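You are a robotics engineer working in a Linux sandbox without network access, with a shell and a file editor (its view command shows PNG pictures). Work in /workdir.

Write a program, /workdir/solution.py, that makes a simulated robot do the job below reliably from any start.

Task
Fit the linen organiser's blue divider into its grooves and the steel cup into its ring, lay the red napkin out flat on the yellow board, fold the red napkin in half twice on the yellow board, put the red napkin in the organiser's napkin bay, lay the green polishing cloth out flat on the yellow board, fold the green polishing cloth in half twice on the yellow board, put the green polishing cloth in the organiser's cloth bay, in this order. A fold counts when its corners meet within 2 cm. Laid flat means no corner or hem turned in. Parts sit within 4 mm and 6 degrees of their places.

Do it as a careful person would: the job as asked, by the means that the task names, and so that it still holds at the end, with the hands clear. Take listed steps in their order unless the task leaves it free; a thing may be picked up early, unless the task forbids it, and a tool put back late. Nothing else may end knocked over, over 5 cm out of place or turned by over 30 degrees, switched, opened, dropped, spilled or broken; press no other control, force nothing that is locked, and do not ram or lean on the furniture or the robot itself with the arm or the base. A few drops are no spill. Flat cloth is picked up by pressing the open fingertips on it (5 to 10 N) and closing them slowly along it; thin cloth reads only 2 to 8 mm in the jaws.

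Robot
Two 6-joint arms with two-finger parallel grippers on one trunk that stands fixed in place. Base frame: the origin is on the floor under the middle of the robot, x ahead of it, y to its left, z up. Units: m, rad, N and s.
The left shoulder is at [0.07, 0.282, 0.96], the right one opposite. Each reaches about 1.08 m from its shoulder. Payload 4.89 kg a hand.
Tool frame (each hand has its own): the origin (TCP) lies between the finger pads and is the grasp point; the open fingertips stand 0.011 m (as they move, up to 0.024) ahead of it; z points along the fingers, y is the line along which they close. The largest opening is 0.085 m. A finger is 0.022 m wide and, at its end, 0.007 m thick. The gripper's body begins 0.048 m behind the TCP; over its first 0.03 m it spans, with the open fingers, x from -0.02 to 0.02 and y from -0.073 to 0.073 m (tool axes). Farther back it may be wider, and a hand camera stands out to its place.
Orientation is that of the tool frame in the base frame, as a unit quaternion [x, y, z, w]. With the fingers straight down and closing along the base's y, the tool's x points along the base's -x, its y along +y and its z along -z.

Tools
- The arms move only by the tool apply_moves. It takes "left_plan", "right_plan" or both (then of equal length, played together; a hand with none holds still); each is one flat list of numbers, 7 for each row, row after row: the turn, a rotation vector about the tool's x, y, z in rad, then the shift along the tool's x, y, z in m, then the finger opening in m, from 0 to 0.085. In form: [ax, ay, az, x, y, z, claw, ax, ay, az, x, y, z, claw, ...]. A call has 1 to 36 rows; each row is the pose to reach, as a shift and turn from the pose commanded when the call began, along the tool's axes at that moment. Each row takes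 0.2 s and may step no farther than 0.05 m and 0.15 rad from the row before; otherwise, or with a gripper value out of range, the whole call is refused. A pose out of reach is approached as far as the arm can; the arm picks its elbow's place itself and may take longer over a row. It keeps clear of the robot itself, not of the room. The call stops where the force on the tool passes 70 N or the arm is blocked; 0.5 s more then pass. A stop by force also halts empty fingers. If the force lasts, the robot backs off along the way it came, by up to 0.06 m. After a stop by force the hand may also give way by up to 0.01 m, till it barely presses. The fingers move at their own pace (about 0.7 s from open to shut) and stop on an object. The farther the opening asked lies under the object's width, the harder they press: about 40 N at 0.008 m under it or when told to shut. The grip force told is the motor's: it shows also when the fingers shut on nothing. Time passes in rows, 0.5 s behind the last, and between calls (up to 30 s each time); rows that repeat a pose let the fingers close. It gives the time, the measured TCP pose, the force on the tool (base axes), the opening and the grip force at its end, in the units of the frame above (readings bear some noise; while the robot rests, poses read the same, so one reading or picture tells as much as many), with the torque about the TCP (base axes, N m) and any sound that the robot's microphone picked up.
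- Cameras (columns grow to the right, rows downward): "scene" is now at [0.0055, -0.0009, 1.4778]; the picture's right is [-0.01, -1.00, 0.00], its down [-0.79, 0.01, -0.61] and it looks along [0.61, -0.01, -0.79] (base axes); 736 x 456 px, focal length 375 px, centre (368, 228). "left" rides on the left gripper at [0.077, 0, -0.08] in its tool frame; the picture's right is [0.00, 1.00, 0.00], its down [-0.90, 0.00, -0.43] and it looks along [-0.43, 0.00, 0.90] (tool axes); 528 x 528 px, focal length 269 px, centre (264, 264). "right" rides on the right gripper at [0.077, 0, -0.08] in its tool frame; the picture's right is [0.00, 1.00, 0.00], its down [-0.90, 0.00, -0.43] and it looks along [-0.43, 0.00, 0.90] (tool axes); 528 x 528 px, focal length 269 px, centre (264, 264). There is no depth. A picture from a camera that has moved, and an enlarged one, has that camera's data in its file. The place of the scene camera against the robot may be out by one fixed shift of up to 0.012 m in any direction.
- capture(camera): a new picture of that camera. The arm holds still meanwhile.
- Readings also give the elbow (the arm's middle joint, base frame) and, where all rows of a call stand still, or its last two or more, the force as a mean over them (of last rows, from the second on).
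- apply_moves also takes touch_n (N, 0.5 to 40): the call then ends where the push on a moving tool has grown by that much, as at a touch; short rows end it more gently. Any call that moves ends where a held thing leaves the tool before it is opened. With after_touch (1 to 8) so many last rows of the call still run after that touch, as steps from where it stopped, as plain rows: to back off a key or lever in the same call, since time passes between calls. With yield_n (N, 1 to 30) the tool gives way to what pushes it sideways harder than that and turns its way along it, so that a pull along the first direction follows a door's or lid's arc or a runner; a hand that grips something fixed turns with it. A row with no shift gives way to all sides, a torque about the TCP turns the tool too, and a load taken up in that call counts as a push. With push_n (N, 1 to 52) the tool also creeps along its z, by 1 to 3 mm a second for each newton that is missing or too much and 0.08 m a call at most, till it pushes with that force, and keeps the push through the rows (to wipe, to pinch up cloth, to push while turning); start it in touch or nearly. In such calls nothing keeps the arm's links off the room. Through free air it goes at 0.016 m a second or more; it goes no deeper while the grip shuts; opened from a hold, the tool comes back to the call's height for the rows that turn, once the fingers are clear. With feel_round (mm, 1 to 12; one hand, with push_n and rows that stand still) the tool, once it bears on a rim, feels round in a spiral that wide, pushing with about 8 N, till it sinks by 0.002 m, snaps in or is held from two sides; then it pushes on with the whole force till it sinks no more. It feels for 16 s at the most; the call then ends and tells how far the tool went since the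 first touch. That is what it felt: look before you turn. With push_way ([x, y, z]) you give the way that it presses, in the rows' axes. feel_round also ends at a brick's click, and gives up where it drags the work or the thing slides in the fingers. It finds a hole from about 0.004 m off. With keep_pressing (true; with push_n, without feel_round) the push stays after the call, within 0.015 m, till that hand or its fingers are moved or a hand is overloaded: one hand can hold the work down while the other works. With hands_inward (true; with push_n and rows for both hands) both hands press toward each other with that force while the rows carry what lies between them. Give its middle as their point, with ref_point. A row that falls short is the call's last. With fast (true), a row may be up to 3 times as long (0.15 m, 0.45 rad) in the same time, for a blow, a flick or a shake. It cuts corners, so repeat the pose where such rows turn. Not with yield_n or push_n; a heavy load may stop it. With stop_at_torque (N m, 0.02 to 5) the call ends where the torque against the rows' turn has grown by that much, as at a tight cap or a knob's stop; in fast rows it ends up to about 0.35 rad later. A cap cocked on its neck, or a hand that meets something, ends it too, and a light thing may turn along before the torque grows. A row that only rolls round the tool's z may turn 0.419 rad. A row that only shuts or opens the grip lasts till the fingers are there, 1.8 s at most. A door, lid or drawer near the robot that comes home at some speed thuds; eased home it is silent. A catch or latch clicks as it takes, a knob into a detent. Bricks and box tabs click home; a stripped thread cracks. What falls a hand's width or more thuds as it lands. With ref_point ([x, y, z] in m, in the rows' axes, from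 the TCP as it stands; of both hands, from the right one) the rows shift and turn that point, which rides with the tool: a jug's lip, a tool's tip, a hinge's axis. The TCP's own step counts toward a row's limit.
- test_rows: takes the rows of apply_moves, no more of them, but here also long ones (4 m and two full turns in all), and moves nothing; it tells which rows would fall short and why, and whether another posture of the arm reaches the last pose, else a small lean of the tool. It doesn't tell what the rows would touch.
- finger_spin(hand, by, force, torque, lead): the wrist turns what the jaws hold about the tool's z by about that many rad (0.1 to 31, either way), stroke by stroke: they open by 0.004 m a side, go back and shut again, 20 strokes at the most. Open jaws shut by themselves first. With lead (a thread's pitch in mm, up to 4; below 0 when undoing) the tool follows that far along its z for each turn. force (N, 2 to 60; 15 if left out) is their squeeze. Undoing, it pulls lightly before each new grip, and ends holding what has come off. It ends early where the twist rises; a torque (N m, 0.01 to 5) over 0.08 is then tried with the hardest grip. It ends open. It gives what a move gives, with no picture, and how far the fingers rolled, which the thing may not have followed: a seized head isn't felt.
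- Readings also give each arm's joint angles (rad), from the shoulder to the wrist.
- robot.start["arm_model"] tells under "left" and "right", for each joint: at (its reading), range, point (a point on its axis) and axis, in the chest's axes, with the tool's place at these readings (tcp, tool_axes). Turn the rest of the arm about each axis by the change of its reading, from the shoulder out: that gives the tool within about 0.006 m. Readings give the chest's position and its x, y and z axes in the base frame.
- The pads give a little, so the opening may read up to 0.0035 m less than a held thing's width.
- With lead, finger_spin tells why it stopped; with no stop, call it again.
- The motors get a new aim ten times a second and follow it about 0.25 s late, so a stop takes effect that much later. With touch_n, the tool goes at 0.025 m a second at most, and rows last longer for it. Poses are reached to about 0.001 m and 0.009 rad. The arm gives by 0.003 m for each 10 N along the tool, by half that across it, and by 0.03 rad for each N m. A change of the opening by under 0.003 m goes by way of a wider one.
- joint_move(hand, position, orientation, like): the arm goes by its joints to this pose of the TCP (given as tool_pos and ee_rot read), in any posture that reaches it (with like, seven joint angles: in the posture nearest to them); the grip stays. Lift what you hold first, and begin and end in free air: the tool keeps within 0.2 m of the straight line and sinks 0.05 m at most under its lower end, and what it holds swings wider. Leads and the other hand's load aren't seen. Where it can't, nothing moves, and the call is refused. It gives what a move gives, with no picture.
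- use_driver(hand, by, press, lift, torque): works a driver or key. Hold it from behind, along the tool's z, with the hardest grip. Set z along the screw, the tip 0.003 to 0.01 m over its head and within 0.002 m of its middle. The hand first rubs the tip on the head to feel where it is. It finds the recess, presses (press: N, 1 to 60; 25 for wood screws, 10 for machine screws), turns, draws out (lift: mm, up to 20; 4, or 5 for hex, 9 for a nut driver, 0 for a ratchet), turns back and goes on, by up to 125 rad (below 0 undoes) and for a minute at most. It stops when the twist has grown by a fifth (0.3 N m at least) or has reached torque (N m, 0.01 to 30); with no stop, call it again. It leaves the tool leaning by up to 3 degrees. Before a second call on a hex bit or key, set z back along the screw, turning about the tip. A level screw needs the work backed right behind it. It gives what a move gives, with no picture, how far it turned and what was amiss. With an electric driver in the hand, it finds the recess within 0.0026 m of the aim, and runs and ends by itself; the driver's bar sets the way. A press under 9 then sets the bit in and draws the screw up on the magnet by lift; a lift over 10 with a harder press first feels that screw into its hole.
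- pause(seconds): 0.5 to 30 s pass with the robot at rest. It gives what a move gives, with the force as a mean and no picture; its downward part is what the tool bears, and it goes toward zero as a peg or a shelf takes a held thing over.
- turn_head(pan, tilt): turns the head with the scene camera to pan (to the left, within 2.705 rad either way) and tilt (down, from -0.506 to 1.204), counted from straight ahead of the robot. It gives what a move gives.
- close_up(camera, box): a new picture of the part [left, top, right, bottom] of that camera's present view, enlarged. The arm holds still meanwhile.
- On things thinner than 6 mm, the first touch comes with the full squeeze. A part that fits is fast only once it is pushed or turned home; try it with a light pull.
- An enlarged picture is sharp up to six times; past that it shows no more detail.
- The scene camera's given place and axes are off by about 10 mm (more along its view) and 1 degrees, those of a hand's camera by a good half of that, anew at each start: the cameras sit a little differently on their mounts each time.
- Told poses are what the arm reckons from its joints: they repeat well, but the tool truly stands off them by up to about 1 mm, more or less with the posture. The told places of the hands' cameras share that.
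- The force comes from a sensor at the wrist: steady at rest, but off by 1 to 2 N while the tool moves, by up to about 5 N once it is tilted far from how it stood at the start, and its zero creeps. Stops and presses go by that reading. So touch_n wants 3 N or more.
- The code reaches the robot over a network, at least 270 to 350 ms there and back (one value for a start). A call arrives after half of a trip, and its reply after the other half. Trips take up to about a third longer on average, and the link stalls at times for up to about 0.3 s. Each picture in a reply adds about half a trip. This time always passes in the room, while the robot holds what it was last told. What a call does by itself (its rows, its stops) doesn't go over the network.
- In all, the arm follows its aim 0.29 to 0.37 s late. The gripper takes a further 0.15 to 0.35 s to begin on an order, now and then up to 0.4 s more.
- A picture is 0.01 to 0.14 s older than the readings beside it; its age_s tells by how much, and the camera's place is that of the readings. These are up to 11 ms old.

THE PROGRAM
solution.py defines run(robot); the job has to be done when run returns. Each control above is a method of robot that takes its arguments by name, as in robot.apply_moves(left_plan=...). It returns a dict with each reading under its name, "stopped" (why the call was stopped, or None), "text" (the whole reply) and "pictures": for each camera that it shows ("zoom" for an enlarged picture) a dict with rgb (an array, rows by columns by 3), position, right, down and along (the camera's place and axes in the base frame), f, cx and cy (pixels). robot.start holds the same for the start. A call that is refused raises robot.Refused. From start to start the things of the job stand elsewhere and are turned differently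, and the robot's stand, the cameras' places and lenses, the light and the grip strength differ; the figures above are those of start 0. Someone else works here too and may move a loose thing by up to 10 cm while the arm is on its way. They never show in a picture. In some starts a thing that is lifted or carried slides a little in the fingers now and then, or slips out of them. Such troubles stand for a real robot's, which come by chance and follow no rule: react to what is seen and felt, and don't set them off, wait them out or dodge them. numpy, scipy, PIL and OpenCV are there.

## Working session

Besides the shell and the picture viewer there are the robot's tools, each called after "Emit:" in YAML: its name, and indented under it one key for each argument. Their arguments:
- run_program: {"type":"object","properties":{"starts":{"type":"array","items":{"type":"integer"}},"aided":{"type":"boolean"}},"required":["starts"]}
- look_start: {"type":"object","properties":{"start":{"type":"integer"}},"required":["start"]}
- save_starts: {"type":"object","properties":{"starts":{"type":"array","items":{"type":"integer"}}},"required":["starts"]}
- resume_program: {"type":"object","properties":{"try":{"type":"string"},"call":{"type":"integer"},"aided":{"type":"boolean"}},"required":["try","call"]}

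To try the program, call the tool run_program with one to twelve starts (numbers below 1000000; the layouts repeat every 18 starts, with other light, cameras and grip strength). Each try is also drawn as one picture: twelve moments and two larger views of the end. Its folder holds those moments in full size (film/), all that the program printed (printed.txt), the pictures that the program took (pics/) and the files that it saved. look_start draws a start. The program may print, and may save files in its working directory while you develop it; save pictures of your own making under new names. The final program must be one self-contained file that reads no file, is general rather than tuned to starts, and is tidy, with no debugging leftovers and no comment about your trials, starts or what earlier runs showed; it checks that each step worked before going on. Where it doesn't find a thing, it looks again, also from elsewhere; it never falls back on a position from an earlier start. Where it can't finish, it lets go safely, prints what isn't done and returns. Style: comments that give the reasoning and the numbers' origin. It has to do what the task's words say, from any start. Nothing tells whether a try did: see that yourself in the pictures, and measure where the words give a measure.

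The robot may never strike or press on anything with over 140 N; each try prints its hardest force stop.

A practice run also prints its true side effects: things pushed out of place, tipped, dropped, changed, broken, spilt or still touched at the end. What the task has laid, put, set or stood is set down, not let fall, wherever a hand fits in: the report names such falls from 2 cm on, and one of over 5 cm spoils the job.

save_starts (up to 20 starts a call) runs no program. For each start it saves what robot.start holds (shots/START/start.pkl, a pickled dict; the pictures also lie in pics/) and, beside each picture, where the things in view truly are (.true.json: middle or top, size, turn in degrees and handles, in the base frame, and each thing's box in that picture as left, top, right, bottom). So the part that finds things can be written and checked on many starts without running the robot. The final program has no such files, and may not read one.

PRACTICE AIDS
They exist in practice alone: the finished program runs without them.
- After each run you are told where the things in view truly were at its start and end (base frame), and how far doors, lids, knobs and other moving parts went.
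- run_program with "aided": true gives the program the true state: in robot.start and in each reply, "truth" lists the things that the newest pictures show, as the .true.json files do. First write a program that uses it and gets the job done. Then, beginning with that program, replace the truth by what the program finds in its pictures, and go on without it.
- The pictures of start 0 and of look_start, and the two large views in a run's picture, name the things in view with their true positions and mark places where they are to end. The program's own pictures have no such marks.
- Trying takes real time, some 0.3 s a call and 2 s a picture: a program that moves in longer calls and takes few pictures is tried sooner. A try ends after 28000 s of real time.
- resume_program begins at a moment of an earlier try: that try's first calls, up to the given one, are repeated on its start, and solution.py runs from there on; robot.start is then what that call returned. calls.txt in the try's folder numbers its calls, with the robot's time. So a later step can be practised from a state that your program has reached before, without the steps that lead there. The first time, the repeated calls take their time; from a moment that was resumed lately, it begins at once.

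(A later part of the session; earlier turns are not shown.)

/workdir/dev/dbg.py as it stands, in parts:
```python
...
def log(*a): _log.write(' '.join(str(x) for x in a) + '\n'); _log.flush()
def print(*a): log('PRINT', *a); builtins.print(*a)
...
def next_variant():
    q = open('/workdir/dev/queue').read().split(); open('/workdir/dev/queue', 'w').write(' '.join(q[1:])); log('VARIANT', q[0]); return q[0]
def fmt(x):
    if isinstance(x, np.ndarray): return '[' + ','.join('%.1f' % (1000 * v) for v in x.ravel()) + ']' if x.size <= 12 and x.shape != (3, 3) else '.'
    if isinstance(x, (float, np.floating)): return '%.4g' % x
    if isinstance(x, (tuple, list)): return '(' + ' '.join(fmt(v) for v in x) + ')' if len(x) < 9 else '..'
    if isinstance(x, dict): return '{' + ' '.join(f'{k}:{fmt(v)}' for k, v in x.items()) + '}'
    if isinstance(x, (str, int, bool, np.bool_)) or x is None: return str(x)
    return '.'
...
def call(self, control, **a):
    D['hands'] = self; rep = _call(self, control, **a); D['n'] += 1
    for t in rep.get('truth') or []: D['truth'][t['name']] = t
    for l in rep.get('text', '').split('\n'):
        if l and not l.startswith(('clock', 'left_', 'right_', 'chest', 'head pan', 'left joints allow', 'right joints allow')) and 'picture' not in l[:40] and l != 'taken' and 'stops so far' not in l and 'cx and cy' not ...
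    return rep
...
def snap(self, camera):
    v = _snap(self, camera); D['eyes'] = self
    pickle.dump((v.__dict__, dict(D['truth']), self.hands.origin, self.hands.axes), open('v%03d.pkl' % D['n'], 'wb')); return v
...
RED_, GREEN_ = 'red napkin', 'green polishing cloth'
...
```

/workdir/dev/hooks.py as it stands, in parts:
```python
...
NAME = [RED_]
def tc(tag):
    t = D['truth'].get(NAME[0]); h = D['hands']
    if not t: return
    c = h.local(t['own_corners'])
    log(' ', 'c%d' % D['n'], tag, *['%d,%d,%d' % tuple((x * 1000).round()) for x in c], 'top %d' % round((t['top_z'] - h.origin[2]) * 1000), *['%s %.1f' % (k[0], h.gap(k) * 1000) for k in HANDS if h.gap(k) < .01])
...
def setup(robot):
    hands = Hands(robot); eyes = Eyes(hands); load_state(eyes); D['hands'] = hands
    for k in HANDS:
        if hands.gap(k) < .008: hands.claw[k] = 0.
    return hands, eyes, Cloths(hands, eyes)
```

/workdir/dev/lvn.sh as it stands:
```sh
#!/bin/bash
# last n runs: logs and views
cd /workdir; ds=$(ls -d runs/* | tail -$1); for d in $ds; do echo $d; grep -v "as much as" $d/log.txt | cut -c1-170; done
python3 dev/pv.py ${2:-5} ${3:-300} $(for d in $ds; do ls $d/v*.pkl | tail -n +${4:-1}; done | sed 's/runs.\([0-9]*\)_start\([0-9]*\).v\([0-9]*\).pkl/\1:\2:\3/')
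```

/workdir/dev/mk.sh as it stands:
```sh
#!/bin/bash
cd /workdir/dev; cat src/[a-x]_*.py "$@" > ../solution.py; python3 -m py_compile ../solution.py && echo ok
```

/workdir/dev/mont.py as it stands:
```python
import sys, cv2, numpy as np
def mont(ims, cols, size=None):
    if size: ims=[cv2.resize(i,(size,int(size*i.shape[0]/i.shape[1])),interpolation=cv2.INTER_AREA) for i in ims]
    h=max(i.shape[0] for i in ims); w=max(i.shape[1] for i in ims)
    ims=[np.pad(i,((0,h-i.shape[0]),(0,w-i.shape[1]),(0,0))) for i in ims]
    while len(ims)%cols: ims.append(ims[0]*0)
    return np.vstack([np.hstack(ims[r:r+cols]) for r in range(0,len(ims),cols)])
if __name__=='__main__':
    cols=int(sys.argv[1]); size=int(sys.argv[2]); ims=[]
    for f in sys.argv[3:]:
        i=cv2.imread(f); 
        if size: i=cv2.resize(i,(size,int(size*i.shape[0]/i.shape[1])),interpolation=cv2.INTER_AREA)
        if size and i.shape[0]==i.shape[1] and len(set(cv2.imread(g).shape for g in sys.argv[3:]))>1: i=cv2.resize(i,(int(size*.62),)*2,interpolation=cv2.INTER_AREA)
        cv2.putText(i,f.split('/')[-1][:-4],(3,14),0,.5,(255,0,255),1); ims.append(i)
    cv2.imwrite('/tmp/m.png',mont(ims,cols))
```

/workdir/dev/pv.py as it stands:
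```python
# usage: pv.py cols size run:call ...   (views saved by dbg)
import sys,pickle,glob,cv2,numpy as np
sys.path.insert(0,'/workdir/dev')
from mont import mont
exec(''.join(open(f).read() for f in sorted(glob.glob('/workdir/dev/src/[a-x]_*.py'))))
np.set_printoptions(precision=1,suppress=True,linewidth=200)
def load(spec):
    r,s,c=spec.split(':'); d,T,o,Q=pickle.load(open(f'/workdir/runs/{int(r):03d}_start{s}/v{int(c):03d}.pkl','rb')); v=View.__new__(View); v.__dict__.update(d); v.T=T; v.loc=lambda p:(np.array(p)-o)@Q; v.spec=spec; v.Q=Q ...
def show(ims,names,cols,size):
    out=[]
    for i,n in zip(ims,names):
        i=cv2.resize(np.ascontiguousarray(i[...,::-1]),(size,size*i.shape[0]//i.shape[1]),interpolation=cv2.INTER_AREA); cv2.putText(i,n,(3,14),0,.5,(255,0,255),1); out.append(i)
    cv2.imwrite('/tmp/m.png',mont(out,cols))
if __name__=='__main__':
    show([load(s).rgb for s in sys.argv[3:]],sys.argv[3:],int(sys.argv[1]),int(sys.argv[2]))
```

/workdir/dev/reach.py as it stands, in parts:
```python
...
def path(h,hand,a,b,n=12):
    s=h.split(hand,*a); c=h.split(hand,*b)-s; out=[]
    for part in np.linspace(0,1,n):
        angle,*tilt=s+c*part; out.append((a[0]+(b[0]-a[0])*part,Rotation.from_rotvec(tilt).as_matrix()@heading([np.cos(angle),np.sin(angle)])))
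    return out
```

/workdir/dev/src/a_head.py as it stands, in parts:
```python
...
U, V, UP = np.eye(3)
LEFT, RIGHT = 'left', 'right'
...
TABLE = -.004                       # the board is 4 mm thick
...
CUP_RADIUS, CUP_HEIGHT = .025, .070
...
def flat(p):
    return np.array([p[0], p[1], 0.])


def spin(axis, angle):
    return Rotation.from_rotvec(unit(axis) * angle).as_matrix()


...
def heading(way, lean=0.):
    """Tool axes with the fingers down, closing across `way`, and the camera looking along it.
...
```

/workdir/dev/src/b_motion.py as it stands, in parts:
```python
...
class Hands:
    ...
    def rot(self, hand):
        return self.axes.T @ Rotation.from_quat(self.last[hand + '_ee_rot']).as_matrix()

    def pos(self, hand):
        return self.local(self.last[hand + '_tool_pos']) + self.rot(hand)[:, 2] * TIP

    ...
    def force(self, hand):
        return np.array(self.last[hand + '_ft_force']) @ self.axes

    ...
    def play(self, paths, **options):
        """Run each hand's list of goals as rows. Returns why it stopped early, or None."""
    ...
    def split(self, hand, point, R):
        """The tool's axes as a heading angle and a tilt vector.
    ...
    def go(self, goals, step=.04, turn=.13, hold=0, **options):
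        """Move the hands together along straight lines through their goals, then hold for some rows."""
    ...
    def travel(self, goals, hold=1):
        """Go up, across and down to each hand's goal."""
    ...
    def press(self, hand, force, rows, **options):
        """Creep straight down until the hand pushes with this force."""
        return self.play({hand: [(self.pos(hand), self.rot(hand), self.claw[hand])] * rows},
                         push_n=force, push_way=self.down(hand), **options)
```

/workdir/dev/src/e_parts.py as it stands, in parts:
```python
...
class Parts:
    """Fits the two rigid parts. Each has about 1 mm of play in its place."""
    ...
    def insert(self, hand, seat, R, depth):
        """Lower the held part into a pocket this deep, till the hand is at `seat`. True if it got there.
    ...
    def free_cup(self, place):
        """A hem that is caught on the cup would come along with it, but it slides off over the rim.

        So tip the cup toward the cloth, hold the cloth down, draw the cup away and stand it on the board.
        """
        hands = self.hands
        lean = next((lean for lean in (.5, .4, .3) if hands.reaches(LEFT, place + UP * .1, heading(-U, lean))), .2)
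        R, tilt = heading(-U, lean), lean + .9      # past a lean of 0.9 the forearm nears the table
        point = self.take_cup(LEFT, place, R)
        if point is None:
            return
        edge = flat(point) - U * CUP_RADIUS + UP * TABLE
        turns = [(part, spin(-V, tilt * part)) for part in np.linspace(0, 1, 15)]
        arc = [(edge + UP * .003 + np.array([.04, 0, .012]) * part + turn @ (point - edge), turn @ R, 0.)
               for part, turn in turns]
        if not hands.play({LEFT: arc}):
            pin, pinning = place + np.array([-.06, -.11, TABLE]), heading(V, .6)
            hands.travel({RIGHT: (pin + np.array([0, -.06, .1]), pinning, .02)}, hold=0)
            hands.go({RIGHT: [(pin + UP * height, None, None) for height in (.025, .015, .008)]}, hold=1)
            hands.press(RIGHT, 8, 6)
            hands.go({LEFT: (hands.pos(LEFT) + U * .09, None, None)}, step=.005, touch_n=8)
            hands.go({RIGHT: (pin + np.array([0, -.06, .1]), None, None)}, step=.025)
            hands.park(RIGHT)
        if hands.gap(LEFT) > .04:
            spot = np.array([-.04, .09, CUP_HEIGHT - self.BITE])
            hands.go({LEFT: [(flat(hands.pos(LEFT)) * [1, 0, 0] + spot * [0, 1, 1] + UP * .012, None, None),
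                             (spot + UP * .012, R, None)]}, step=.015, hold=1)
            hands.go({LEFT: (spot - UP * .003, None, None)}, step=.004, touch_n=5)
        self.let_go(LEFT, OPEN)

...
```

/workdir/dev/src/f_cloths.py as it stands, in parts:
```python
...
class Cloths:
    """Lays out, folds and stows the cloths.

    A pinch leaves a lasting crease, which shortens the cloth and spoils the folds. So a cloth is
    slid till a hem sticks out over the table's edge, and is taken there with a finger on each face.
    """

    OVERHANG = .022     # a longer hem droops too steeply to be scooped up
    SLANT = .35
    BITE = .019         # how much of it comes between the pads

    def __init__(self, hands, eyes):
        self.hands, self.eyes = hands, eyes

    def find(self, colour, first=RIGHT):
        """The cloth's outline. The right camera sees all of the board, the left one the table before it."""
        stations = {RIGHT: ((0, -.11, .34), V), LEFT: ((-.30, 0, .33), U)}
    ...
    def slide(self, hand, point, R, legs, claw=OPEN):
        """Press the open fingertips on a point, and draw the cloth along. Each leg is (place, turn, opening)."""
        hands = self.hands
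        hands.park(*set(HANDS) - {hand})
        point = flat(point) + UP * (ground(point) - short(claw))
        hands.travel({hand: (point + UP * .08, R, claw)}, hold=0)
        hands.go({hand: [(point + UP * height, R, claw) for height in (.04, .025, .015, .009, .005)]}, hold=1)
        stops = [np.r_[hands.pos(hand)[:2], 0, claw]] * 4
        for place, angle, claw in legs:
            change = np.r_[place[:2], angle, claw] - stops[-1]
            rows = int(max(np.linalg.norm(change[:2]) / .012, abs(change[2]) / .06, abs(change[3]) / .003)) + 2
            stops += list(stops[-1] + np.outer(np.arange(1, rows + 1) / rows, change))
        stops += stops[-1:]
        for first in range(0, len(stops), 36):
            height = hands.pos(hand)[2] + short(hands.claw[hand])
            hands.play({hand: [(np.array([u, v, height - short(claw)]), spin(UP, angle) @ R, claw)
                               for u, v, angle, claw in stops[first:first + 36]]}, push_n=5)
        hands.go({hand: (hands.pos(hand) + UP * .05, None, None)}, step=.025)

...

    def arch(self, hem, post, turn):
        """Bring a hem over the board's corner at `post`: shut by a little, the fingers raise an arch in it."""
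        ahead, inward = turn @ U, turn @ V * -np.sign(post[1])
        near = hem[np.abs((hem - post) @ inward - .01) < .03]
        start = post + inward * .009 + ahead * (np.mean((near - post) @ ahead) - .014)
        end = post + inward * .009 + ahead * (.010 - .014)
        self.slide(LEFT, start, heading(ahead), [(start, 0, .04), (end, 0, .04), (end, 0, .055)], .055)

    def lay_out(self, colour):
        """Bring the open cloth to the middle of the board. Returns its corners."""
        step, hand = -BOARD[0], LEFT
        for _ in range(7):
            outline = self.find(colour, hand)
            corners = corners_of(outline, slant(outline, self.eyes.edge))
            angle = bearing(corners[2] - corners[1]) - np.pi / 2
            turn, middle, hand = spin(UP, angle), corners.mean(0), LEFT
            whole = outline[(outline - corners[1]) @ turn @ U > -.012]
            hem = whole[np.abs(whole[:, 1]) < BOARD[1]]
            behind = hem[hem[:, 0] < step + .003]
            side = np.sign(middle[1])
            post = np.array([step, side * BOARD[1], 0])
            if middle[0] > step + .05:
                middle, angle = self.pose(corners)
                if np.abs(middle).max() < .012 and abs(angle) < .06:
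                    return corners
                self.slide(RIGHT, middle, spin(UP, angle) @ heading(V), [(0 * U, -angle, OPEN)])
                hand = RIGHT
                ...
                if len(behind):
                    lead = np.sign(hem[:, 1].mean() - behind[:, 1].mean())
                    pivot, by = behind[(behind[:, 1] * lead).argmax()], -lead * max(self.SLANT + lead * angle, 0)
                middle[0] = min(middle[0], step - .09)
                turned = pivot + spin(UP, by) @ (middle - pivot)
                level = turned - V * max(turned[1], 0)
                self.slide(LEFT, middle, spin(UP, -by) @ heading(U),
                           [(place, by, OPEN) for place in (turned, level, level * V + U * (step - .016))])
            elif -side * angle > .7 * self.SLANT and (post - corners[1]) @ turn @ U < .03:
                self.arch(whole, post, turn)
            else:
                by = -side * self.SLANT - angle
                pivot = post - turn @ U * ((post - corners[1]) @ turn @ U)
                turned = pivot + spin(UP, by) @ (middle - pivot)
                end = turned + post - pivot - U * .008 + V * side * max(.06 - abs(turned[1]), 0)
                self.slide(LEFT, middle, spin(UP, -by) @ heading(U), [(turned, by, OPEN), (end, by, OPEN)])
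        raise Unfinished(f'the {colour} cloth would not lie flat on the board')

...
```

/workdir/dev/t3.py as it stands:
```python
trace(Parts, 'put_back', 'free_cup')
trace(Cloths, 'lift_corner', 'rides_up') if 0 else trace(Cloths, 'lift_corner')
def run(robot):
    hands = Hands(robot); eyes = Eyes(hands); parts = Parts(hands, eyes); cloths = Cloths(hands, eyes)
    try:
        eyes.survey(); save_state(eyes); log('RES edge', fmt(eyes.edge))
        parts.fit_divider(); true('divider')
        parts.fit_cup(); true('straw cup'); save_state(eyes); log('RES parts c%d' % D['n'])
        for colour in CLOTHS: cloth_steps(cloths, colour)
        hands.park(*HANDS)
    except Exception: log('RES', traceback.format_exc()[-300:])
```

View /tmp/m.png

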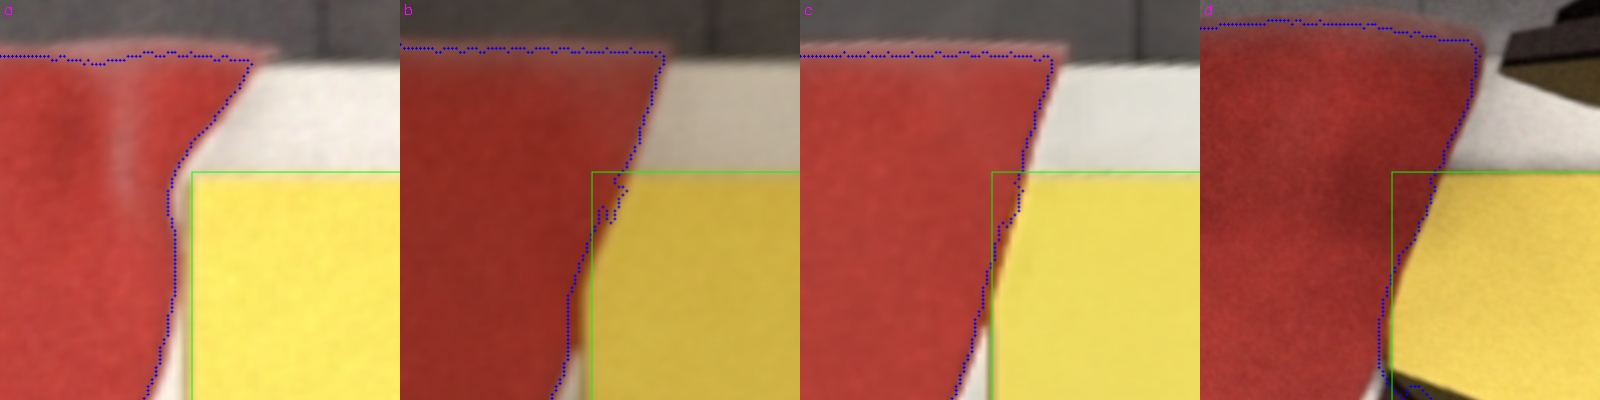

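```bash
cd /workdir/dev; python3 - <<'E'
s=open('src/f_cloths.py').read()
s=s.replace("""            stops += list(stops[-1] + np.outer(np.arange(1, rows + 1) / rows, change))
        stops += stops[-1:]
""","""            stops += list(stops[-1] + np.outer(np.arange(1, rows + 1) / rows, change))
            stops += stops[-1:] * (5 if abs(change[3]) > .001 else 0)      # the fingers start up to 0.75 s late
        stops += stops[-1:]
""")
a=s.index("    def arch(self"); b=s.index("    def lay_out(self")
s=s[:a]+'''    def arch(self, hem, post, angle):
        """Bring a hem over the board's corner at `post`: shut by a little, the fingers raise an arch in it."""
        side, turn = np.sign(post[1]), spin(UP, angle)
        near = (hem - post) @ turn
        start = post + turn @ np.array([near[np.abs(near[:, 1] + side * .01) < .02, 0].mean() - .014, -side * .009, 0])
        by = -side * max(.4 + side * angle, 0)
        end = post + spin(UP, angle + by) @ np.array([-.003, -side * .009, 0])
        self.slide(LEFT, start, turn @ heading(U), [(start, 0, .037), (end, by, .037), (end, by, .055)], .055)

'''+s[b:]
s=s.replace("self.arch(whole, post, turn)","self.arch(whole, post, angle)").replace("elif -side * angle > .7 * self.SLANT and","elif -side * angle > .04 and").replace("by = -side * self.SLANT - angle","by = -side * .17 - angle").replace("SLANT = .35","SLANT = .3")
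s=s.replace("behind = hem[hem[:, 0] < step + .003]","behind = hem[hem[:, 0] < step + .002]")
open('src/f_cloths.py','w').write(s)
E
ls ../runs/048_start152/v*.pkl | sed 's/.*\///' | tr '\n' ' '; sed -n 55,78p ../runs/048_start152/calls.txt | cut -c1-150;  python3 pv.py 5 330 48:152:57 48:152:59 48:152:61 48:152:77 48:152:79; ls ../runs/048_start152/pics | tail -400 | grep png | sed -n 1,3p
```

```text
v001.pkl v009.pkl v011.pkl v013.pkl v015.pkl v017.pkl v019.pkl v022.pkl v024.pkl v026.pkl v028.pkl v030.pkl v037.pkl v039.pkl v043.pkl v045.pkl v054.pkl v056.pkl v058.pkl v060.pkl v077.pkl v079.pkl v081.pkl v098.pkl v100.pkl v102.pkl v119.pkl v121.pkl v123.pkl v140.pkl v142.pkl v144.pkl v161.pkl v163.pkl v165.pkl v182.pkl v184.pkl v186.pkl v203.pkl v205.pkl v207.pkl 55 134.1 s apply_moves
56 134.5 s capture
57 136.7 s apply_moves
58 137.2 s capture
59 144.3 s apply_moves
60 144.9 s capture
61 146.5 s apply_moves
62 149.4 s apply_moves
63 152.2 s apply_moves
64 156.2 s apply_moves
65 159.7 s apply_moves
66 162.0 s apply_moves
67 164.2 s apply_moves
68 169.2 s apply_moves
69 171.4 s apply_moves
70 174.9 s apply_moves
71 179.6 s apply_moves
72 181.6 s apply_moves
73 183.0 s apply_moves
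74 186.0 s apply_moves
75 187.4 s apply_moves
76 188.7 s apply_moves
77 189.0 s capture
78 196.8 s apply_moves
000_left.png
000_right.png
000_scene.pngTraceback (most recent call last):
  File "/workdir/dev/pv.py", line 15, in <module>
    show([load(s).rgb for s in sys.argv[3:]],sys.argv[3:],int(sys.argv[1]),int(sys.argv[2]))
          ~~~~^^^
  File "/workdir/dev/pv.py", line 8, in load
    r,s,c=spec.split(':'); d,T,o,Q=pickle.load(open(f'/workdir/runs/{int(r):03d}_start{s}/v{int(c):03d}.pkl','rb')); v=View.__new__(View); v.__dict__.update(d); v.T=T; v.loc=lambda p:(np.array(p)-o)@Q; v.spec=spec; v.Q=Q; return v
                                               ~~~~^^^^^^^^^^^^^^^^^^^^^^^^^^^^^^^^^^^^^^^^^^^^^^^^^^^^^^^^^^^^^^^
FileNotFoundError: [Errno 2] No such file or directory: '/workdir/runs/048_start152/v057.pkl'
```

```bash
cd /workdir; ls runs/048_start152/pics | grep "left.png" | tr '\n' ' ' | cut -c1-900; python3 - <<'E'
import sys,glob,cv2
sys.path.insert(0,'/workdir/dev')
from mont import mont
fs=sorted(glob.glob('runs/048_start152/pics/*_left.png'))
print(len(fs))
E
cd dev; python3 pv.py 5 330 48:152:54 48:152:56 48:152:58 48:152:60 48:152:77;  ls ../runs/048_start152/film | head -20
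```

```text
000_left.png 029_left.png 031_left.png 034_left.png 037_left.png 039_left.png 049_left.png 052_left.png 057_left.png 059_left.png 071_left.png 074_left.png 076_left.png 079_left.png 100_left.png 103_left.png 105_left.png 126_left.png 128_left.png 130_left.png 150_left.png 152_left.png 155_left.png 174_left.png 176_left.png 179_left.png 198_left.png 200_left.png 202_left.png 221_left.png 223_left.png 225_left.png 244_left.png 246_left.png 248_left.png 
35
00_0s.png
01_19s.png
02_50s.png
03_77s.png
04_112s.png
05_144s.png
06_182s.png
07_233s.png
08_294s.png
09_372s.png
10_467s.png
11_580s.png
```

View /tmp/m.png

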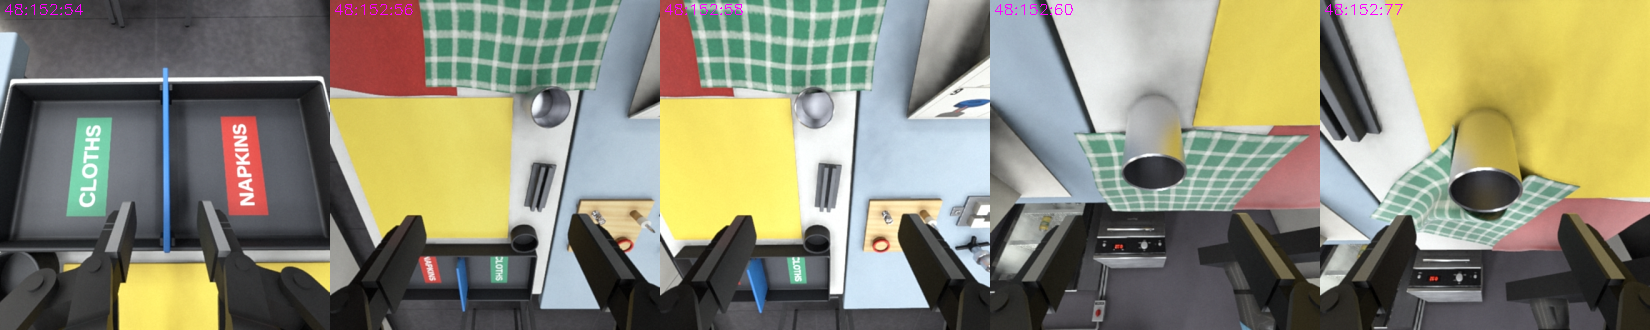

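```bash
cd /workdir; ls runs/048_start152/pics | grep png | sed -n 70,100p | tr '\n' ' '; python3 - <<'E'
import sys,glob,cv2
sys.path.insert(0,'/workdir/dev')
from mont import mont
fs=[f for f in sorted(glob.glob('runs/048_start152/pics/*.png')) if 80<=int(f.split('/')[-1][:3])<=98 and 'scene' in f]
ims=[cv2.resize(cv2.imread(f)[60:300,180:500],(400,300)) for f in fs]
for i,f in zip(ims,fs): cv2.putText(i,f.split('/')[-1][:3],(3,14),0,.5,(255,0,255),1)
cv2.imwrite('/tmp/m.png',mont(ims[:15],5))
E
cat dev/x6.py
```

```text
def run(robot):
    hands, eyes, cl = setup(robot, 'green'); parts = Parts(hands, eyes)
    try:
        du, dv, tilt = map(float, next_variant().split(','))
        eyes.snap(LEFT); place = flat(hands.local(D['truth']['straw cup']['centre'])); tc('start')
        hands.park(RIGHT)
        point = place + UP * (TABLE + CUP_HEIGHT - .026); R = heading(-U, .5)
        hands.travel({LEFT: (point + UP * .055, R, OPEN)}); log(parts.take(LEFT, point, R, .044, .054))
        pivot = place - U * .025 + UP * TABLE; p = hands.pos(LEFT) + UP * .003
        poses = [(pivot + UP * (.012 * a / tilt) + U * .04 * a / tilt + spin(-V, a) @ (p - pivot), spin(-V, a) @ R, 0.) for a in np.linspace(0, tilt, 15)]
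        hands.play({LEFT: poses + poses[-1:]}); eyes.snap(LEFT); tc('tilted'); true('straw cup')
        spot = place + np.array([du, dv, TABLE]); RR = heading(V, .6)
        hands.travel({RIGHT: (spot + np.array([0, -.06, .1]), RR, .02)})
        hands.go({RIGHT: [(standing(spot, RR, .02) + UP * h, None, None) for h in (.02, .01, .003)]}, hold=1); hands.press(RIGHT, 8, 6); eyes.snap(RIGHT); log(hands.force(RIGHT), hands.force(LEFT))
        for i in range(4):
            r = hands.go({LEFT: (hands.pos(LEFT) + U * .025, None, None)}, step=.005, hold=1, touch_n=6); eyes.snap(RIGHT); tc('pull'); log(r, fmt(hands.pos(LEFT)), hands.force(LEFT), hands.force(RIGHT))
            if r: break
        cl.rise(RIGHT); hands.park(RIGHT)
        hands.go({LEFT: (point + U * .08 + UP * .03, R, None)}, step=.01, hold=2); eyes.snap(LEFT); tc('end'); true('straw cup')
    except Exception: log(traceback.format_exc())Traceback (most recent call last):
  File "<stdin>", line 7, in <module>
  File "/workdir/dev/mont.py", line 4, in mont
    h=max(i.shape[0] for i in ims); w=max(i.shape[1] for i in ims)
ValueError: max() iterable argument is empty
```

View /tmp/m.png

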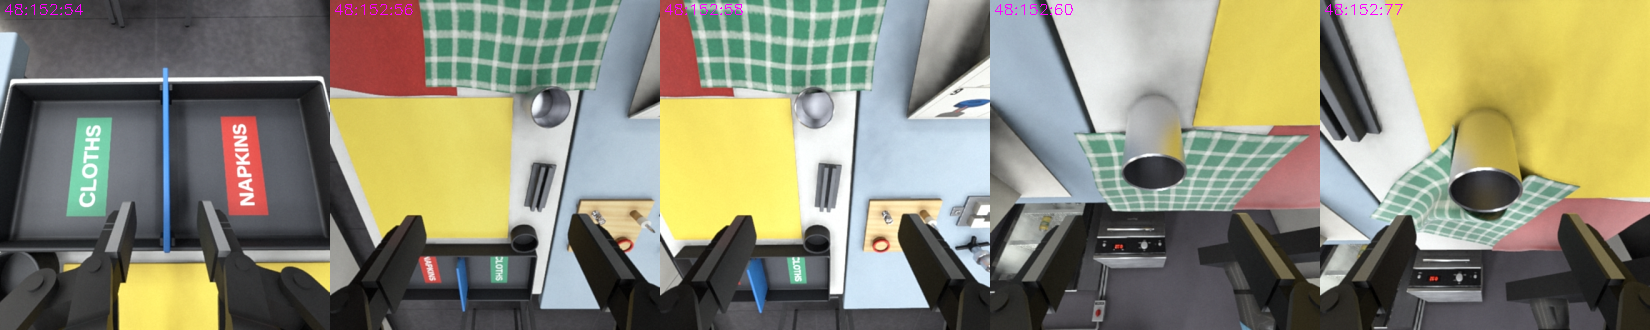

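```bash
cd /workdir/dev; cat > x16.py <<'E'
def run(robot):
    hands, eyes, cl = setup(robot); parts = Parts(hands, eyes); NAME[0] = GREEN_
    try:
        du, dv, adv, rise, yaw = map(float, next_variant().split(','))
        hands.claw[LEFT] = 0.
        point, R = hands.pos(LEFT), hands.rot(LEFT); place = flat(point); tilt = .9 + np.arcsin(-R[0, 2]); log(fmt(point), tilt)
        edge = flat(point) - U * CUP_RADIUS + UP * TABLE
        turns = [(part, spin(-V, tilt * part)) for part in np.linspace(0, 1, 15)]
        arc = [(edge + UP * .003 + np.array([adv, 0, .012]) * part + turn @ (point - edge), turn @ R, 0.) for part, turn in turns]
        hands.play({LEFT: arc}); tc('tilted')
        pin, pinning = place + np.array([du, dv, TABLE]), heading(V, .6)
        hands.travel({RIGHT: (pin + np.array([0, -.06, .1]), pinning, .02)}, hold=0)
        hands.go({RIGHT: [(pin + UP * height, None, None) for height in (.025, .015, .008)]}, hold=1)
        hands.press(RIGHT, 8, 6); eyes.snap(RIGHT); log(hands.force(RIGHT), hands.force(LEFT))
        for i in range(5):
            r = hands.go({LEFT: (hands.pos(LEFT) + U * .028 + UP * rise, spin(UP, yaw) @ hands.rot(LEFT), None)}, step=.005, hold=3); eyes.snap(RIGHT); tc('pull'); log(fmt(hands.pos(LEFT)), hands.force(LEFT), hands.force(RIGHT))
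            if r or np.linalg.norm(hands.force(LEFT)) > 12: break
    except Exception: log(traceback.format_exc()[-400:])
E
./mk.sh dbg.py hooks.py x16.py; echo "-.06,-.11,.04,0,0" > queue
```

```text
ok
```

Emit:
resume_program:
  try: "048_start152"
  call: 63
  aided: true

```text
start 152: the program ran to its end; ended at 182 s after 15 calls; force stops 0; side effects: straw cup is still touched; green cloth is still touched; picture: runs/054_start152/film.png
truly, at the start (base frame, m): divider middle [0.911, 0.092, 0.773], turned -51.0 degrees; straw cup middle [0.788, 0.189, 0.775], turned 136.0 degrees; red napkin middle [0.517, 0.116, 0.74], its own corners [[0.341, 0.119, 0.717], [0.5, -0.06, 0.739], [0.69, 0.106, 0.741], [0.527, 0.288, 0.729]], 100% lying open; yellow board top [0.757, -0.045, 0.744], turned -45.0 degrees; organiser's napkin bay top [0.905, -0.264, 0.745], turned -45.0 degrees; green polishing cloth middle [0.656, 0.266, 0.739], its own corners [[0.473, 0.259, 0.716], [0.647, 0.082, 0.742], [0.837, 0.263, 0.741], [0.666, 0.436, 0.71]], 100% lying open; organiser's cloth bay top [1.028, -0.141, 0.745], turned -45.0 degrees; divider rest middle [0.911, 0.092, 0.75], turned -51.0 degrees; linen organiser middle [0.946, -0.182, 0.757], turned -45.0 degrees
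truly, at the end (base frame, m): divider middle [0.968, -0.202, 0.772], turned -45.0 degrees; straw cup middle [0.878, 0.099, 0.783], turned 140.0 degrees; red napkin middle [0.516, 0.117, 0.74], its own corners [[0.341, 0.119, 0.717], [0.5, -0.06, 0.739], [0.69, 0.106, 0.741], [0.524, 0.291, 0.734]], 100% lying open; yellow board top [0.757, -0.045, 0.744], turned -45.0 degrees; green polishing cloth middle [0.685, 0.248, 0.741], its own corners [[0.497, 0.273, 0.74], [0.656, 0.076, 0.742], [0.862, 0.217, 0.741], [0.71, 0.427, 0.736]], 100% lying open; organiser's cloth bay top [1.029, -0.141, 0.745], turned -45.0 degrees; divider rest middle [0.923, 0.091, 0.75], turned -56.0 degrees; valve spring middle [1.039, 0.134, 0.763], turned 135.0 degrees; chamber seal middle [1.1, 0.074, 0.761], turned 135.0 degrees; drying board middle [1.1, 0.131, 0.756], turned 45.0 degrees; plunger middle [1.096, 0.191, 0.777], turned 135.0 degrees; chamber seal middle [1.156, 0.131, 0.761], turned 135.0 degrees; linen organiser middle [0.946, -0.182, 0.757], turned -45.0 degrees; measure leaflet middle [0.991, 0.494, 0.873], turned 45.0 degrees; valve body middle [1.274, 0.223, 0.77], turned 57.0 degrees
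```

```bash
cd /workdir; dev/lvn.sh 1 6 320 1
```

```text
runs/054_start152
VARIANT -.06,-.11,.04,0,0
[-139.8,187.0,39.1] 1.397049878597718
  c1 tilted -414,24,-14 -157,13,-2 -140,268,-1 -396,282,-22 top 23
[-0.8 -1.1  7.8] [0.6 1.  2.1]
  c7 pull -415,25,-13 -157,13,-2 -140,268,1 -396,282,-22 top 28
[-135.3,187.5,42.4] [0.5 0.6 2.2] [-0.7 -1.   7.8]
  c9 pull -411,36,-6 -157,15,-2 -120,264,2 -376,296,-12 top 30
[-106.7,186.8,43.1] [0.9 1.4 1.3] [-0.4 -0.8  7.6]
  c11 pull -409,43,-4 -157,15,-2 -110,260,-3 -366,302,-8 top 8
[-79.6,187.4,43.0] [1.1 0.8 1.8] [-0.3 -0.1  7.6]
  c13 pull -409,43,-4 -157,15,-2 -110,260,-3 -366,302,-8 top 8
[-51.6,187.3,43.0] [1.1 0.9 2.1] [-0.3  0.3  7.3]
  c15 pull -409,43,-4 -157,15,-2 -110,260,-3 -366,302,-8 top 8
[-23.1,187.4,42.9] [0.8 0.3 2.1] [-0.4 -0.3  7.3]
```

View /tmp/m.png

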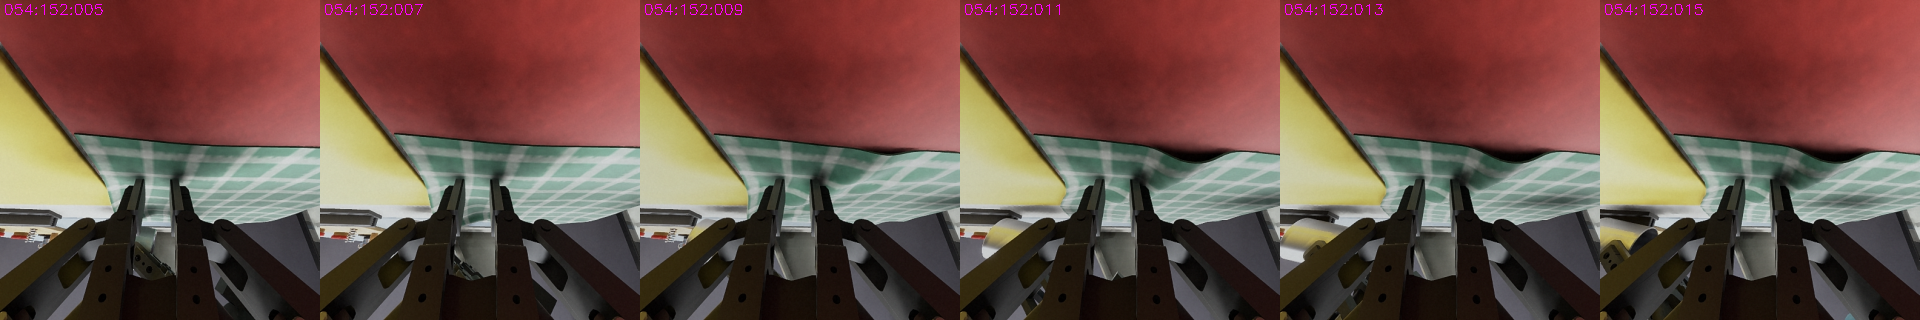

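```bash
cd /workdir/dev
python3 - <<'E'
s=open('src/e_parts.py').read()
s=s.replace("hands.go({LEFT: (hands.pos(LEFT) + U * .09, None, None)}, step=.005, touch_n=8)","hands.go({LEFT: [(hands.pos(LEFT) + U * x + UP * .012, None, None) for x in (.04, .125)]}, step=.005, touch_n=8)")
s=s.replace("spot = np.array([-.04, .09, CUP_HEIGHT - self.BITE])","spot = np.array([-.07, .04, CUP_HEIGHT - self.BITE])")
s=s.replace("spot * [0, 1, 1] + UP * .012, None, None)","spot * [0, 1, 1] + UP * .015, None, None)")
open('src/e_parts.py','w').write(s)
s=open('dbg.py').read()
s=s.replace("and 'stops so far' not in l","and 'stops so far' not in l and 'as much as' not in l")
open('dbg.py','w').write(s)
E
sed -i "s/^trace(Cloths.*/trace(Cloths, 'arch')/" t3.py; ./mk.sh dbg.py hooks.py t3.py
```

```text
ok
```

Emit:
run_program:
  starts: [144,147,149,152,154,157]
  aided: true

```text
start 144: the program ran to its end; ended at 753 s after 301 calls; force stops 0; side effects: none; picture: runs/055_start144/film.png
truly, at the start (base frame, m): divider middle [0.856, 0.049, 0.773], turned -47.0 degrees; straw cup middle [0.77, 0.16, 0.775], turned 129.0 degrees; red napkin middle [0.476, 0.061, 0.739], its own corners [[0.304, 0.094, 0.717], [0.448, -0.091, 0.698], [0.644, 0.02, 0.747], [0.512, 0.231, 0.741]], 100% lying open; yellow board top [0.721, -0.081, 0.744], turned -45.0 degrees; organiser's napkin bay top [0.87, -0.3, 0.745], turned -45.0 degrees; green polishing cloth middle [0.612, 0.219, 0.739], its own corners [[0.43, 0.203, 0.715], [0.611, 0.035, 0.745], [0.792, 0.225, 0.741], [0.616, 0.388, 0.709]], 100% lying open; organiser's cloth bay top [0.993, -0.177, 0.745], turned -45.0 degrees
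truly, at the end (base frame, m): divider middle [0.933, -0.238, 0.772], turned -45.0 degrees; straw cup middle [0.951, -0.053, 0.78], turned 118.0 degrees; red napkin middle [0.862, -0.313, 0.75], its own corners [[0.771, -0.318, 0.758], [0.787, -0.297, 0.752], [0.79, -0.303, 0.753], [0.782, -0.329, 0.755]], 29% lying open; yellow board top [0.721, -0.081, 0.744], turned -45.0 degrees; organiser's napkin bay top [0.87, -0.299, 0.745], turned -45.0 degrees; green polishing cloth middle [0.975, -0.189, 0.758], its own corners [[0.899, -0.153, 0.768], [0.909, -0.165, 0.774], [0.909, -0.168, 0.775], [0.911, -0.196, 0.786]], 24% lying open; organiser's cloth bay top [0.993, -0.176, 0.745], turned -45.0 degrees; linen organiser middle [0.911, -0.217, 0.757], turned -45.0 degrees

start 147: the program ran to its end; ended at 576 s after 234 calls; force stops 0; side effects: none; picture: runs/055_start147/film.png
truly, at the start (base frame, m): divider middle [0.796, 0.122, 0.773], turned -44.0 degrees; straw cup middle [0.684, 0.228, 0.775], turned 147.0 degrees; red napkin middle [0.421, 0.115, 0.74], its own corners [[0.251, 0.095, 0.709], [0.443, -0.061, 0.74], [0.592, 0.143, 0.746], [0.39, 0.287, 0.74]], 100% lying open; yellow board top [0.651, -0.01, 0.744], turned -45.0 degrees; organiser's napkin bay top [0.799, -0.229, 0.745], turned -45.0 degrees; green polishing cloth middle [0.553, 0.311, 0.738], its own corners [[0.377, 0.292, 0.707], [0.549, 0.128, 0.742], [0.733, 0.314, 0.741], [0.562, 0.476, 0.703]], 98% lying open; organiser's cloth bay top [0.922, -0.106, 0.745], turned -45.0 degrees; linen organiser middle [0.84, -0.147, 0.757], turned -45.0 degrees; measure leaflet middle [0.885, 0.529, 0.873], turned 45.0 degrees; divider rest middle [0.796,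 0.122, 0.75], turned -44.0 degrees
truly, at the end (base frame, m): divider middle [0.862, -0.168, 0.772], turned -45.0 degrees; straw cup middle [0.881, 0.016, 0.78], turned 151.0 degrees; red napkin middle [0.787, -0.25, 0.752], its own corners [[0.701, -0.249, 0.762], [0.711, -0.228, 0.758], [0.71, -0.237, 0.758], [0.71, -0.258, 0.765]], 28% lying open; yellow board top [0.651, -0.01, 0.744], turned -45.0 degrees; organiser's napkin bay top [0.8, -0.23, 0.745], turned -45.0 degrees; green polishing cloth middle [0.613, -0.069, 0.744], its own corners [[0.426, -0.068, 0.728], [0.615, -0.247, 0.731], [0.793, -0.069, 0.745], [0.609, 0.112, 0.745]], 100% lying open; organiser's cloth bay top [0.923, -0.106, 0.745], turned -45.0 degrees; divider rest middle [0.796, 0.122, 0.75], turned -44.0 degrees; linen organiser middle [0.84, -0.147, 0.757], turned -45.0 degrees; valve spring middle [0.933, 0.17, 0.763], turned 135.0 degrees

start 149: the program ran to its end; ended at 674 s after 306 calls; force stops 0; side effects: none; picture: runs/055_start149/film.png
truly, at the start (base frame, m): divider middle [0.833, -0.058, 0.773], turned -44.0 degrees; straw cup middle [0.792, 0.057, 0.775], turned -61.0 degrees; red napkin middle [0.436, -0.057, 0.739], its own corners [[0.256, -0.037, 0.73], [0.433, -0.208, 0.694], [0.607, -0.079, 0.748], [0.452, 0.116, 0.741]], 100% lying open; yellow board top [0.686, -0.187, 0.744], turned -45.0 degrees; organiser's napkin bay top [0.834, -0.406, 0.745], turned -45.0 degrees; green polishing cloth middle [0.574, 0.106, 0.74], its own corners [[0.385, 0.086, 0.733], [0.585, -0.077, 0.747], [0.754, 0.123, 0.741], [0.567, 0.275, 0.708]], 100% lying open; organiser's cloth bay top [0.957, -0.283, 0.745], turned -45.0 degrees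; linen organiser middle [0.875, -0.324, 0.757], turned -45.0 degrees
truly, at the end (base frame, m): divider middle [0.891, -0.348, 0.772], turned -45.0 degrees; straw cup middle [0.824, 0.012, 0.775], turned -72.0 degrees; red napkin middle [0.436, -0.057, 0.739], its own corners [[0.256, -0.037, 0.73], [0.433, -0.208, 0.694], [0.607, -0.079, 0.748], [0.452, 0.116, 0.741]], 100% lying open; yellow board top [0.686, -0.187, 0.744], turned -45.0 degrees; green polishing cloth middle [0.574, 0.106, 0.74], its own corners [[0.385, 0.086, 0.733], [0.585, -0.077, 0.747], [0.754, 0.123, 0.741], [0.567, 0.275, 0.708]], 100% lying open; organiser's cloth bay top [0.96, -0.28, 0.745], turned -45.0 degrees; divider rest middle [0.838, -0.061, 0.75], turned -40.0 degrees; valve spring middle [0.969, -0.007, 0.763], turned 135.0 degrees; plunger middle [1.025, 0.049, 0.777], turned 135.0 degrees; drying board middle [1.029, -0.011, 0.756], turned 45.0 degrees; chamber seal middle [1.029, -0.067, 0.761], turned 135.0 degrees; chamber seal middle [1.085, -0.011, 0.761], turned 135.0 degrees; measure leaflet middle [0.92, 0.353, 0.873], turned 45.0 degrees; linen organiser middle [0.878, -0.321, 0.757], turned -45.0 degrees; valve body middle [1.204, 0.081, 0.77], turned 57.0 degrees

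start 152: the program ran to its end; ended at 771 s after 295 calls; force stops 0; side effects: none; picture: runs/055_start152/film.png
truly, at the start (base frame, m): divider middle [0.911, 0.092, 0.773], turned -51.0 degrees; straw cup middle [0.788, 0.189, 0.775], turned 136.0 degrees; red napkin middle [0.517, 0.116, 0.74], its own corners [[0.341, 0.119, 0.717], [0.5, -0.06, 0.739], [0.69, 0.106, 0.741], [0.527, 0.288, 0.729]], 100% lying open; yellow board top [0.757, -0.045, 0.744], turned -45.0 degrees; organiser's napkin bay top [0.905, -0.264, 0.745], turned -45.0 degrees; green polishing cloth middle [0.656, 0.266, 0.739], its own corners [[0.473, 0.259, 0.716], [0.647, 0.082, 0.742], [0.837, 0.263, 0.741], [0.666, 0.436, 0.71]], 100% lying open; organiser's cloth bay top [1.028, -0.141, 0.745], turned -45.0 degrees; divider rest middle [0.911, 0.092, 0.75], turned -51.0 degrees; linen organiser middle [0.946, -0.182, 0.757], turned -45.0 degrees
truly, at the end (base frame, m): divider middle [0.967, -0.2, 0.772], turned -45.0 degrees; straw cup middle [0.989, -0.016, 0.78], turned 126.0 degrees; red napkin middle [0.894, -0.281, 0.752], its own corners [[0.81, -0.285, 0.746], [0.815, -0.266, 0.761], [0.816, -0.277, 0.755], [0.819, -0.293, 0.747]], 27% lying open; yellow board top [0.757, -0.045, 0.744], turned -45.0 degrees; organiser's napkin bay top [0.906, -0.263, 0.745], turned -45.0 degrees; green polishing cloth middle [1.01, -0.153, 0.759], its own corners [[0.937, -0.137, 0.758], [0.948, -0.134, 0.774], [0.949, -0.134, 0.772], [0.949, -0.16, 0.773]], 21% lying open; organiser's cloth bay top [1.029, -0.14, 0.745], turned -45.0 degrees; linen organiser middle [0.947, -0.18, 0.757], turned -45.0 degrees

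start 154: the program ran to its end; ended at 1342 s after 555 calls; force stops 0; side effects: none; picture: runs/055_start154/film.png
truly, at the start (base frame, m): divider middle [0.873, 0.197, 0.773], turned -35.0 degrees; straw cup middle [0.781, 0.291, 0.775], turned 131.0 degrees; red napkin middle [0.486, 0.181, 0.74], its own corners [[0.324, 0.174, 0.699], [0.504, 0.006, 0.732], [0.657, 0.204, 0.747], [0.459, 0.354, 0.74]], 100% lying open; yellow board top [0.721, 0.061, 0.744], turned -45.0 degrees; organiser's napkin bay top [0.87, -0.158, 0.745], turned -45.0 degrees; green polishing cloth middle [0.616, 0.353, 0.74], its own corners [[0.426, 0.345, 0.734], [0.615, 0.169, 0.746], [0.797, 0.359, 0.741], [0.61, 0.532, 0.724]], 100% lying open; organiser's cloth bay top [0.993, -0.035, 0.745], turned -45.0 degrees; divider rest middle [0.873, 0.197, 0.75], turned -35.0 degrees
truly, at the end (base frame, m): divider middle [0.96, 0.167, 0.773], turned -14.0 degrees; straw cup middle [0.943, 0.091, 0.78], turned 132.0 degrees; red napkin middle [0.849, -0.167, 0.749], its own corners [[0.76, -0.169, 0.756], [0.774, -0.148, 0.748], [0.773, -0.157, 0.748], [0.768, -0.178, 0.759]], 28% lying open; yellow board top [0.721, 0.061, 0.744], turned -45.0 degrees; organiser's napkin bay top [0.863, -0.154, 0.745], turned -45.0 degrees; green polishing cloth middle [0.955, -0.053, 0.756], its own corners [[0.889, -0.019, 0.768], [0.897, -0.015, 0.763], [0.904, -0.011, 0.759], [0.895, -0.026, 0.77]], 26% lying open; organiser's cloth bay top [0.986, -0.031, 0.745], turned -45.0 degrees; linen organiser middle [0.903, -0.072, 0.757], turned -45.0 degrees

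start 157: the program ran to its end; ended at 367 s after 160 calls; force stops 0; side effects: none; picture: runs/055_start157/film.png
truly, at the start (base frame, m): divider middle [0.826, 0.169, 0.773], turned -39.0 degrees; straw cup middle [0.732, 0.253, 0.775], turned 137.0 degrees; red napkin middle [0.433, 0.167, 0.739], its own corners [[0.251, 0.179, 0.734], [0.425, 0.002, 0.71], [0.605, 0.154, 0.746], [0.443, 0.341, 0.738]], 100% lying open; yellow board top [0.686, 0.025, 0.744], turned -45.0 degrees; organiser's napkin bay top [0.834, -0.194, 0.745], turned -45.0 degrees; green polishing cloth middle [0.593, 0.34, 0.739], its own corners [[0.408, 0.34, 0.721], [0.581, 0.156, 0.742], [0.774, 0.335, 0.741], [0.595, 0.504, 0.705]], 100% lying open; organiser's cloth bay top [0.957, -0.071, 0.745], turned -45.0 degrees; measure leaflet middle [0.92, 0.565, 0.873], turned 45.0 degrees; linen organiser middle [0.875, -0.111, 0.757], turned -45.0 degrees; divider rest middle [0.826, 0.169, 0.75], turned -39.0 degrees; valve spring middle [0.969, 0.205, 0.763], turned 135.0 degrees; plunger middle [1.025, 0.262, 0.777], turned 135.0 degrees
truly, at the end (base frame, m): divider middle [0.896, -0.134, 0.772], turned -45.0 degrees; straw cup middle [0.915, 0.052, 0.78], turned 143.0 degrees; red napkin middle [0.64, -0.035, 0.744], its own corners [[0.463, -0.031, 0.722], [0.642, -0.203, 0.73], [0.812, -0.04, 0.745], [0.637, 0.135, 0.745]], 99% lying open; yellow board top [0.686, 0.025, 0.744], turned -45.0 degrees; organiser's napkin bay top [0.834, -0.194, 0.745], turned -45.0 degrees; green polishing cloth middle [0.593, 0.34, 0.739], its own corners [[0.413, 0.334, 0.711], [0.58, 0.156, 0.741], [0.774, 0.334, 0.741], [0.595, 0.505, 0.706]], 100% lying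 open; organiser's cloth bay top [0.957, -0.071, 0.745], turned -45.0 degrees; divider rest middle [0.827, 0.171, 0.75], turned -39.0 degrees; linen organiser middle [0.875, -0.112, 0.757], turned -45.0 degrees; valve spring middle [0.969, 0.205, 0.763], turned 135.0 degrees
```

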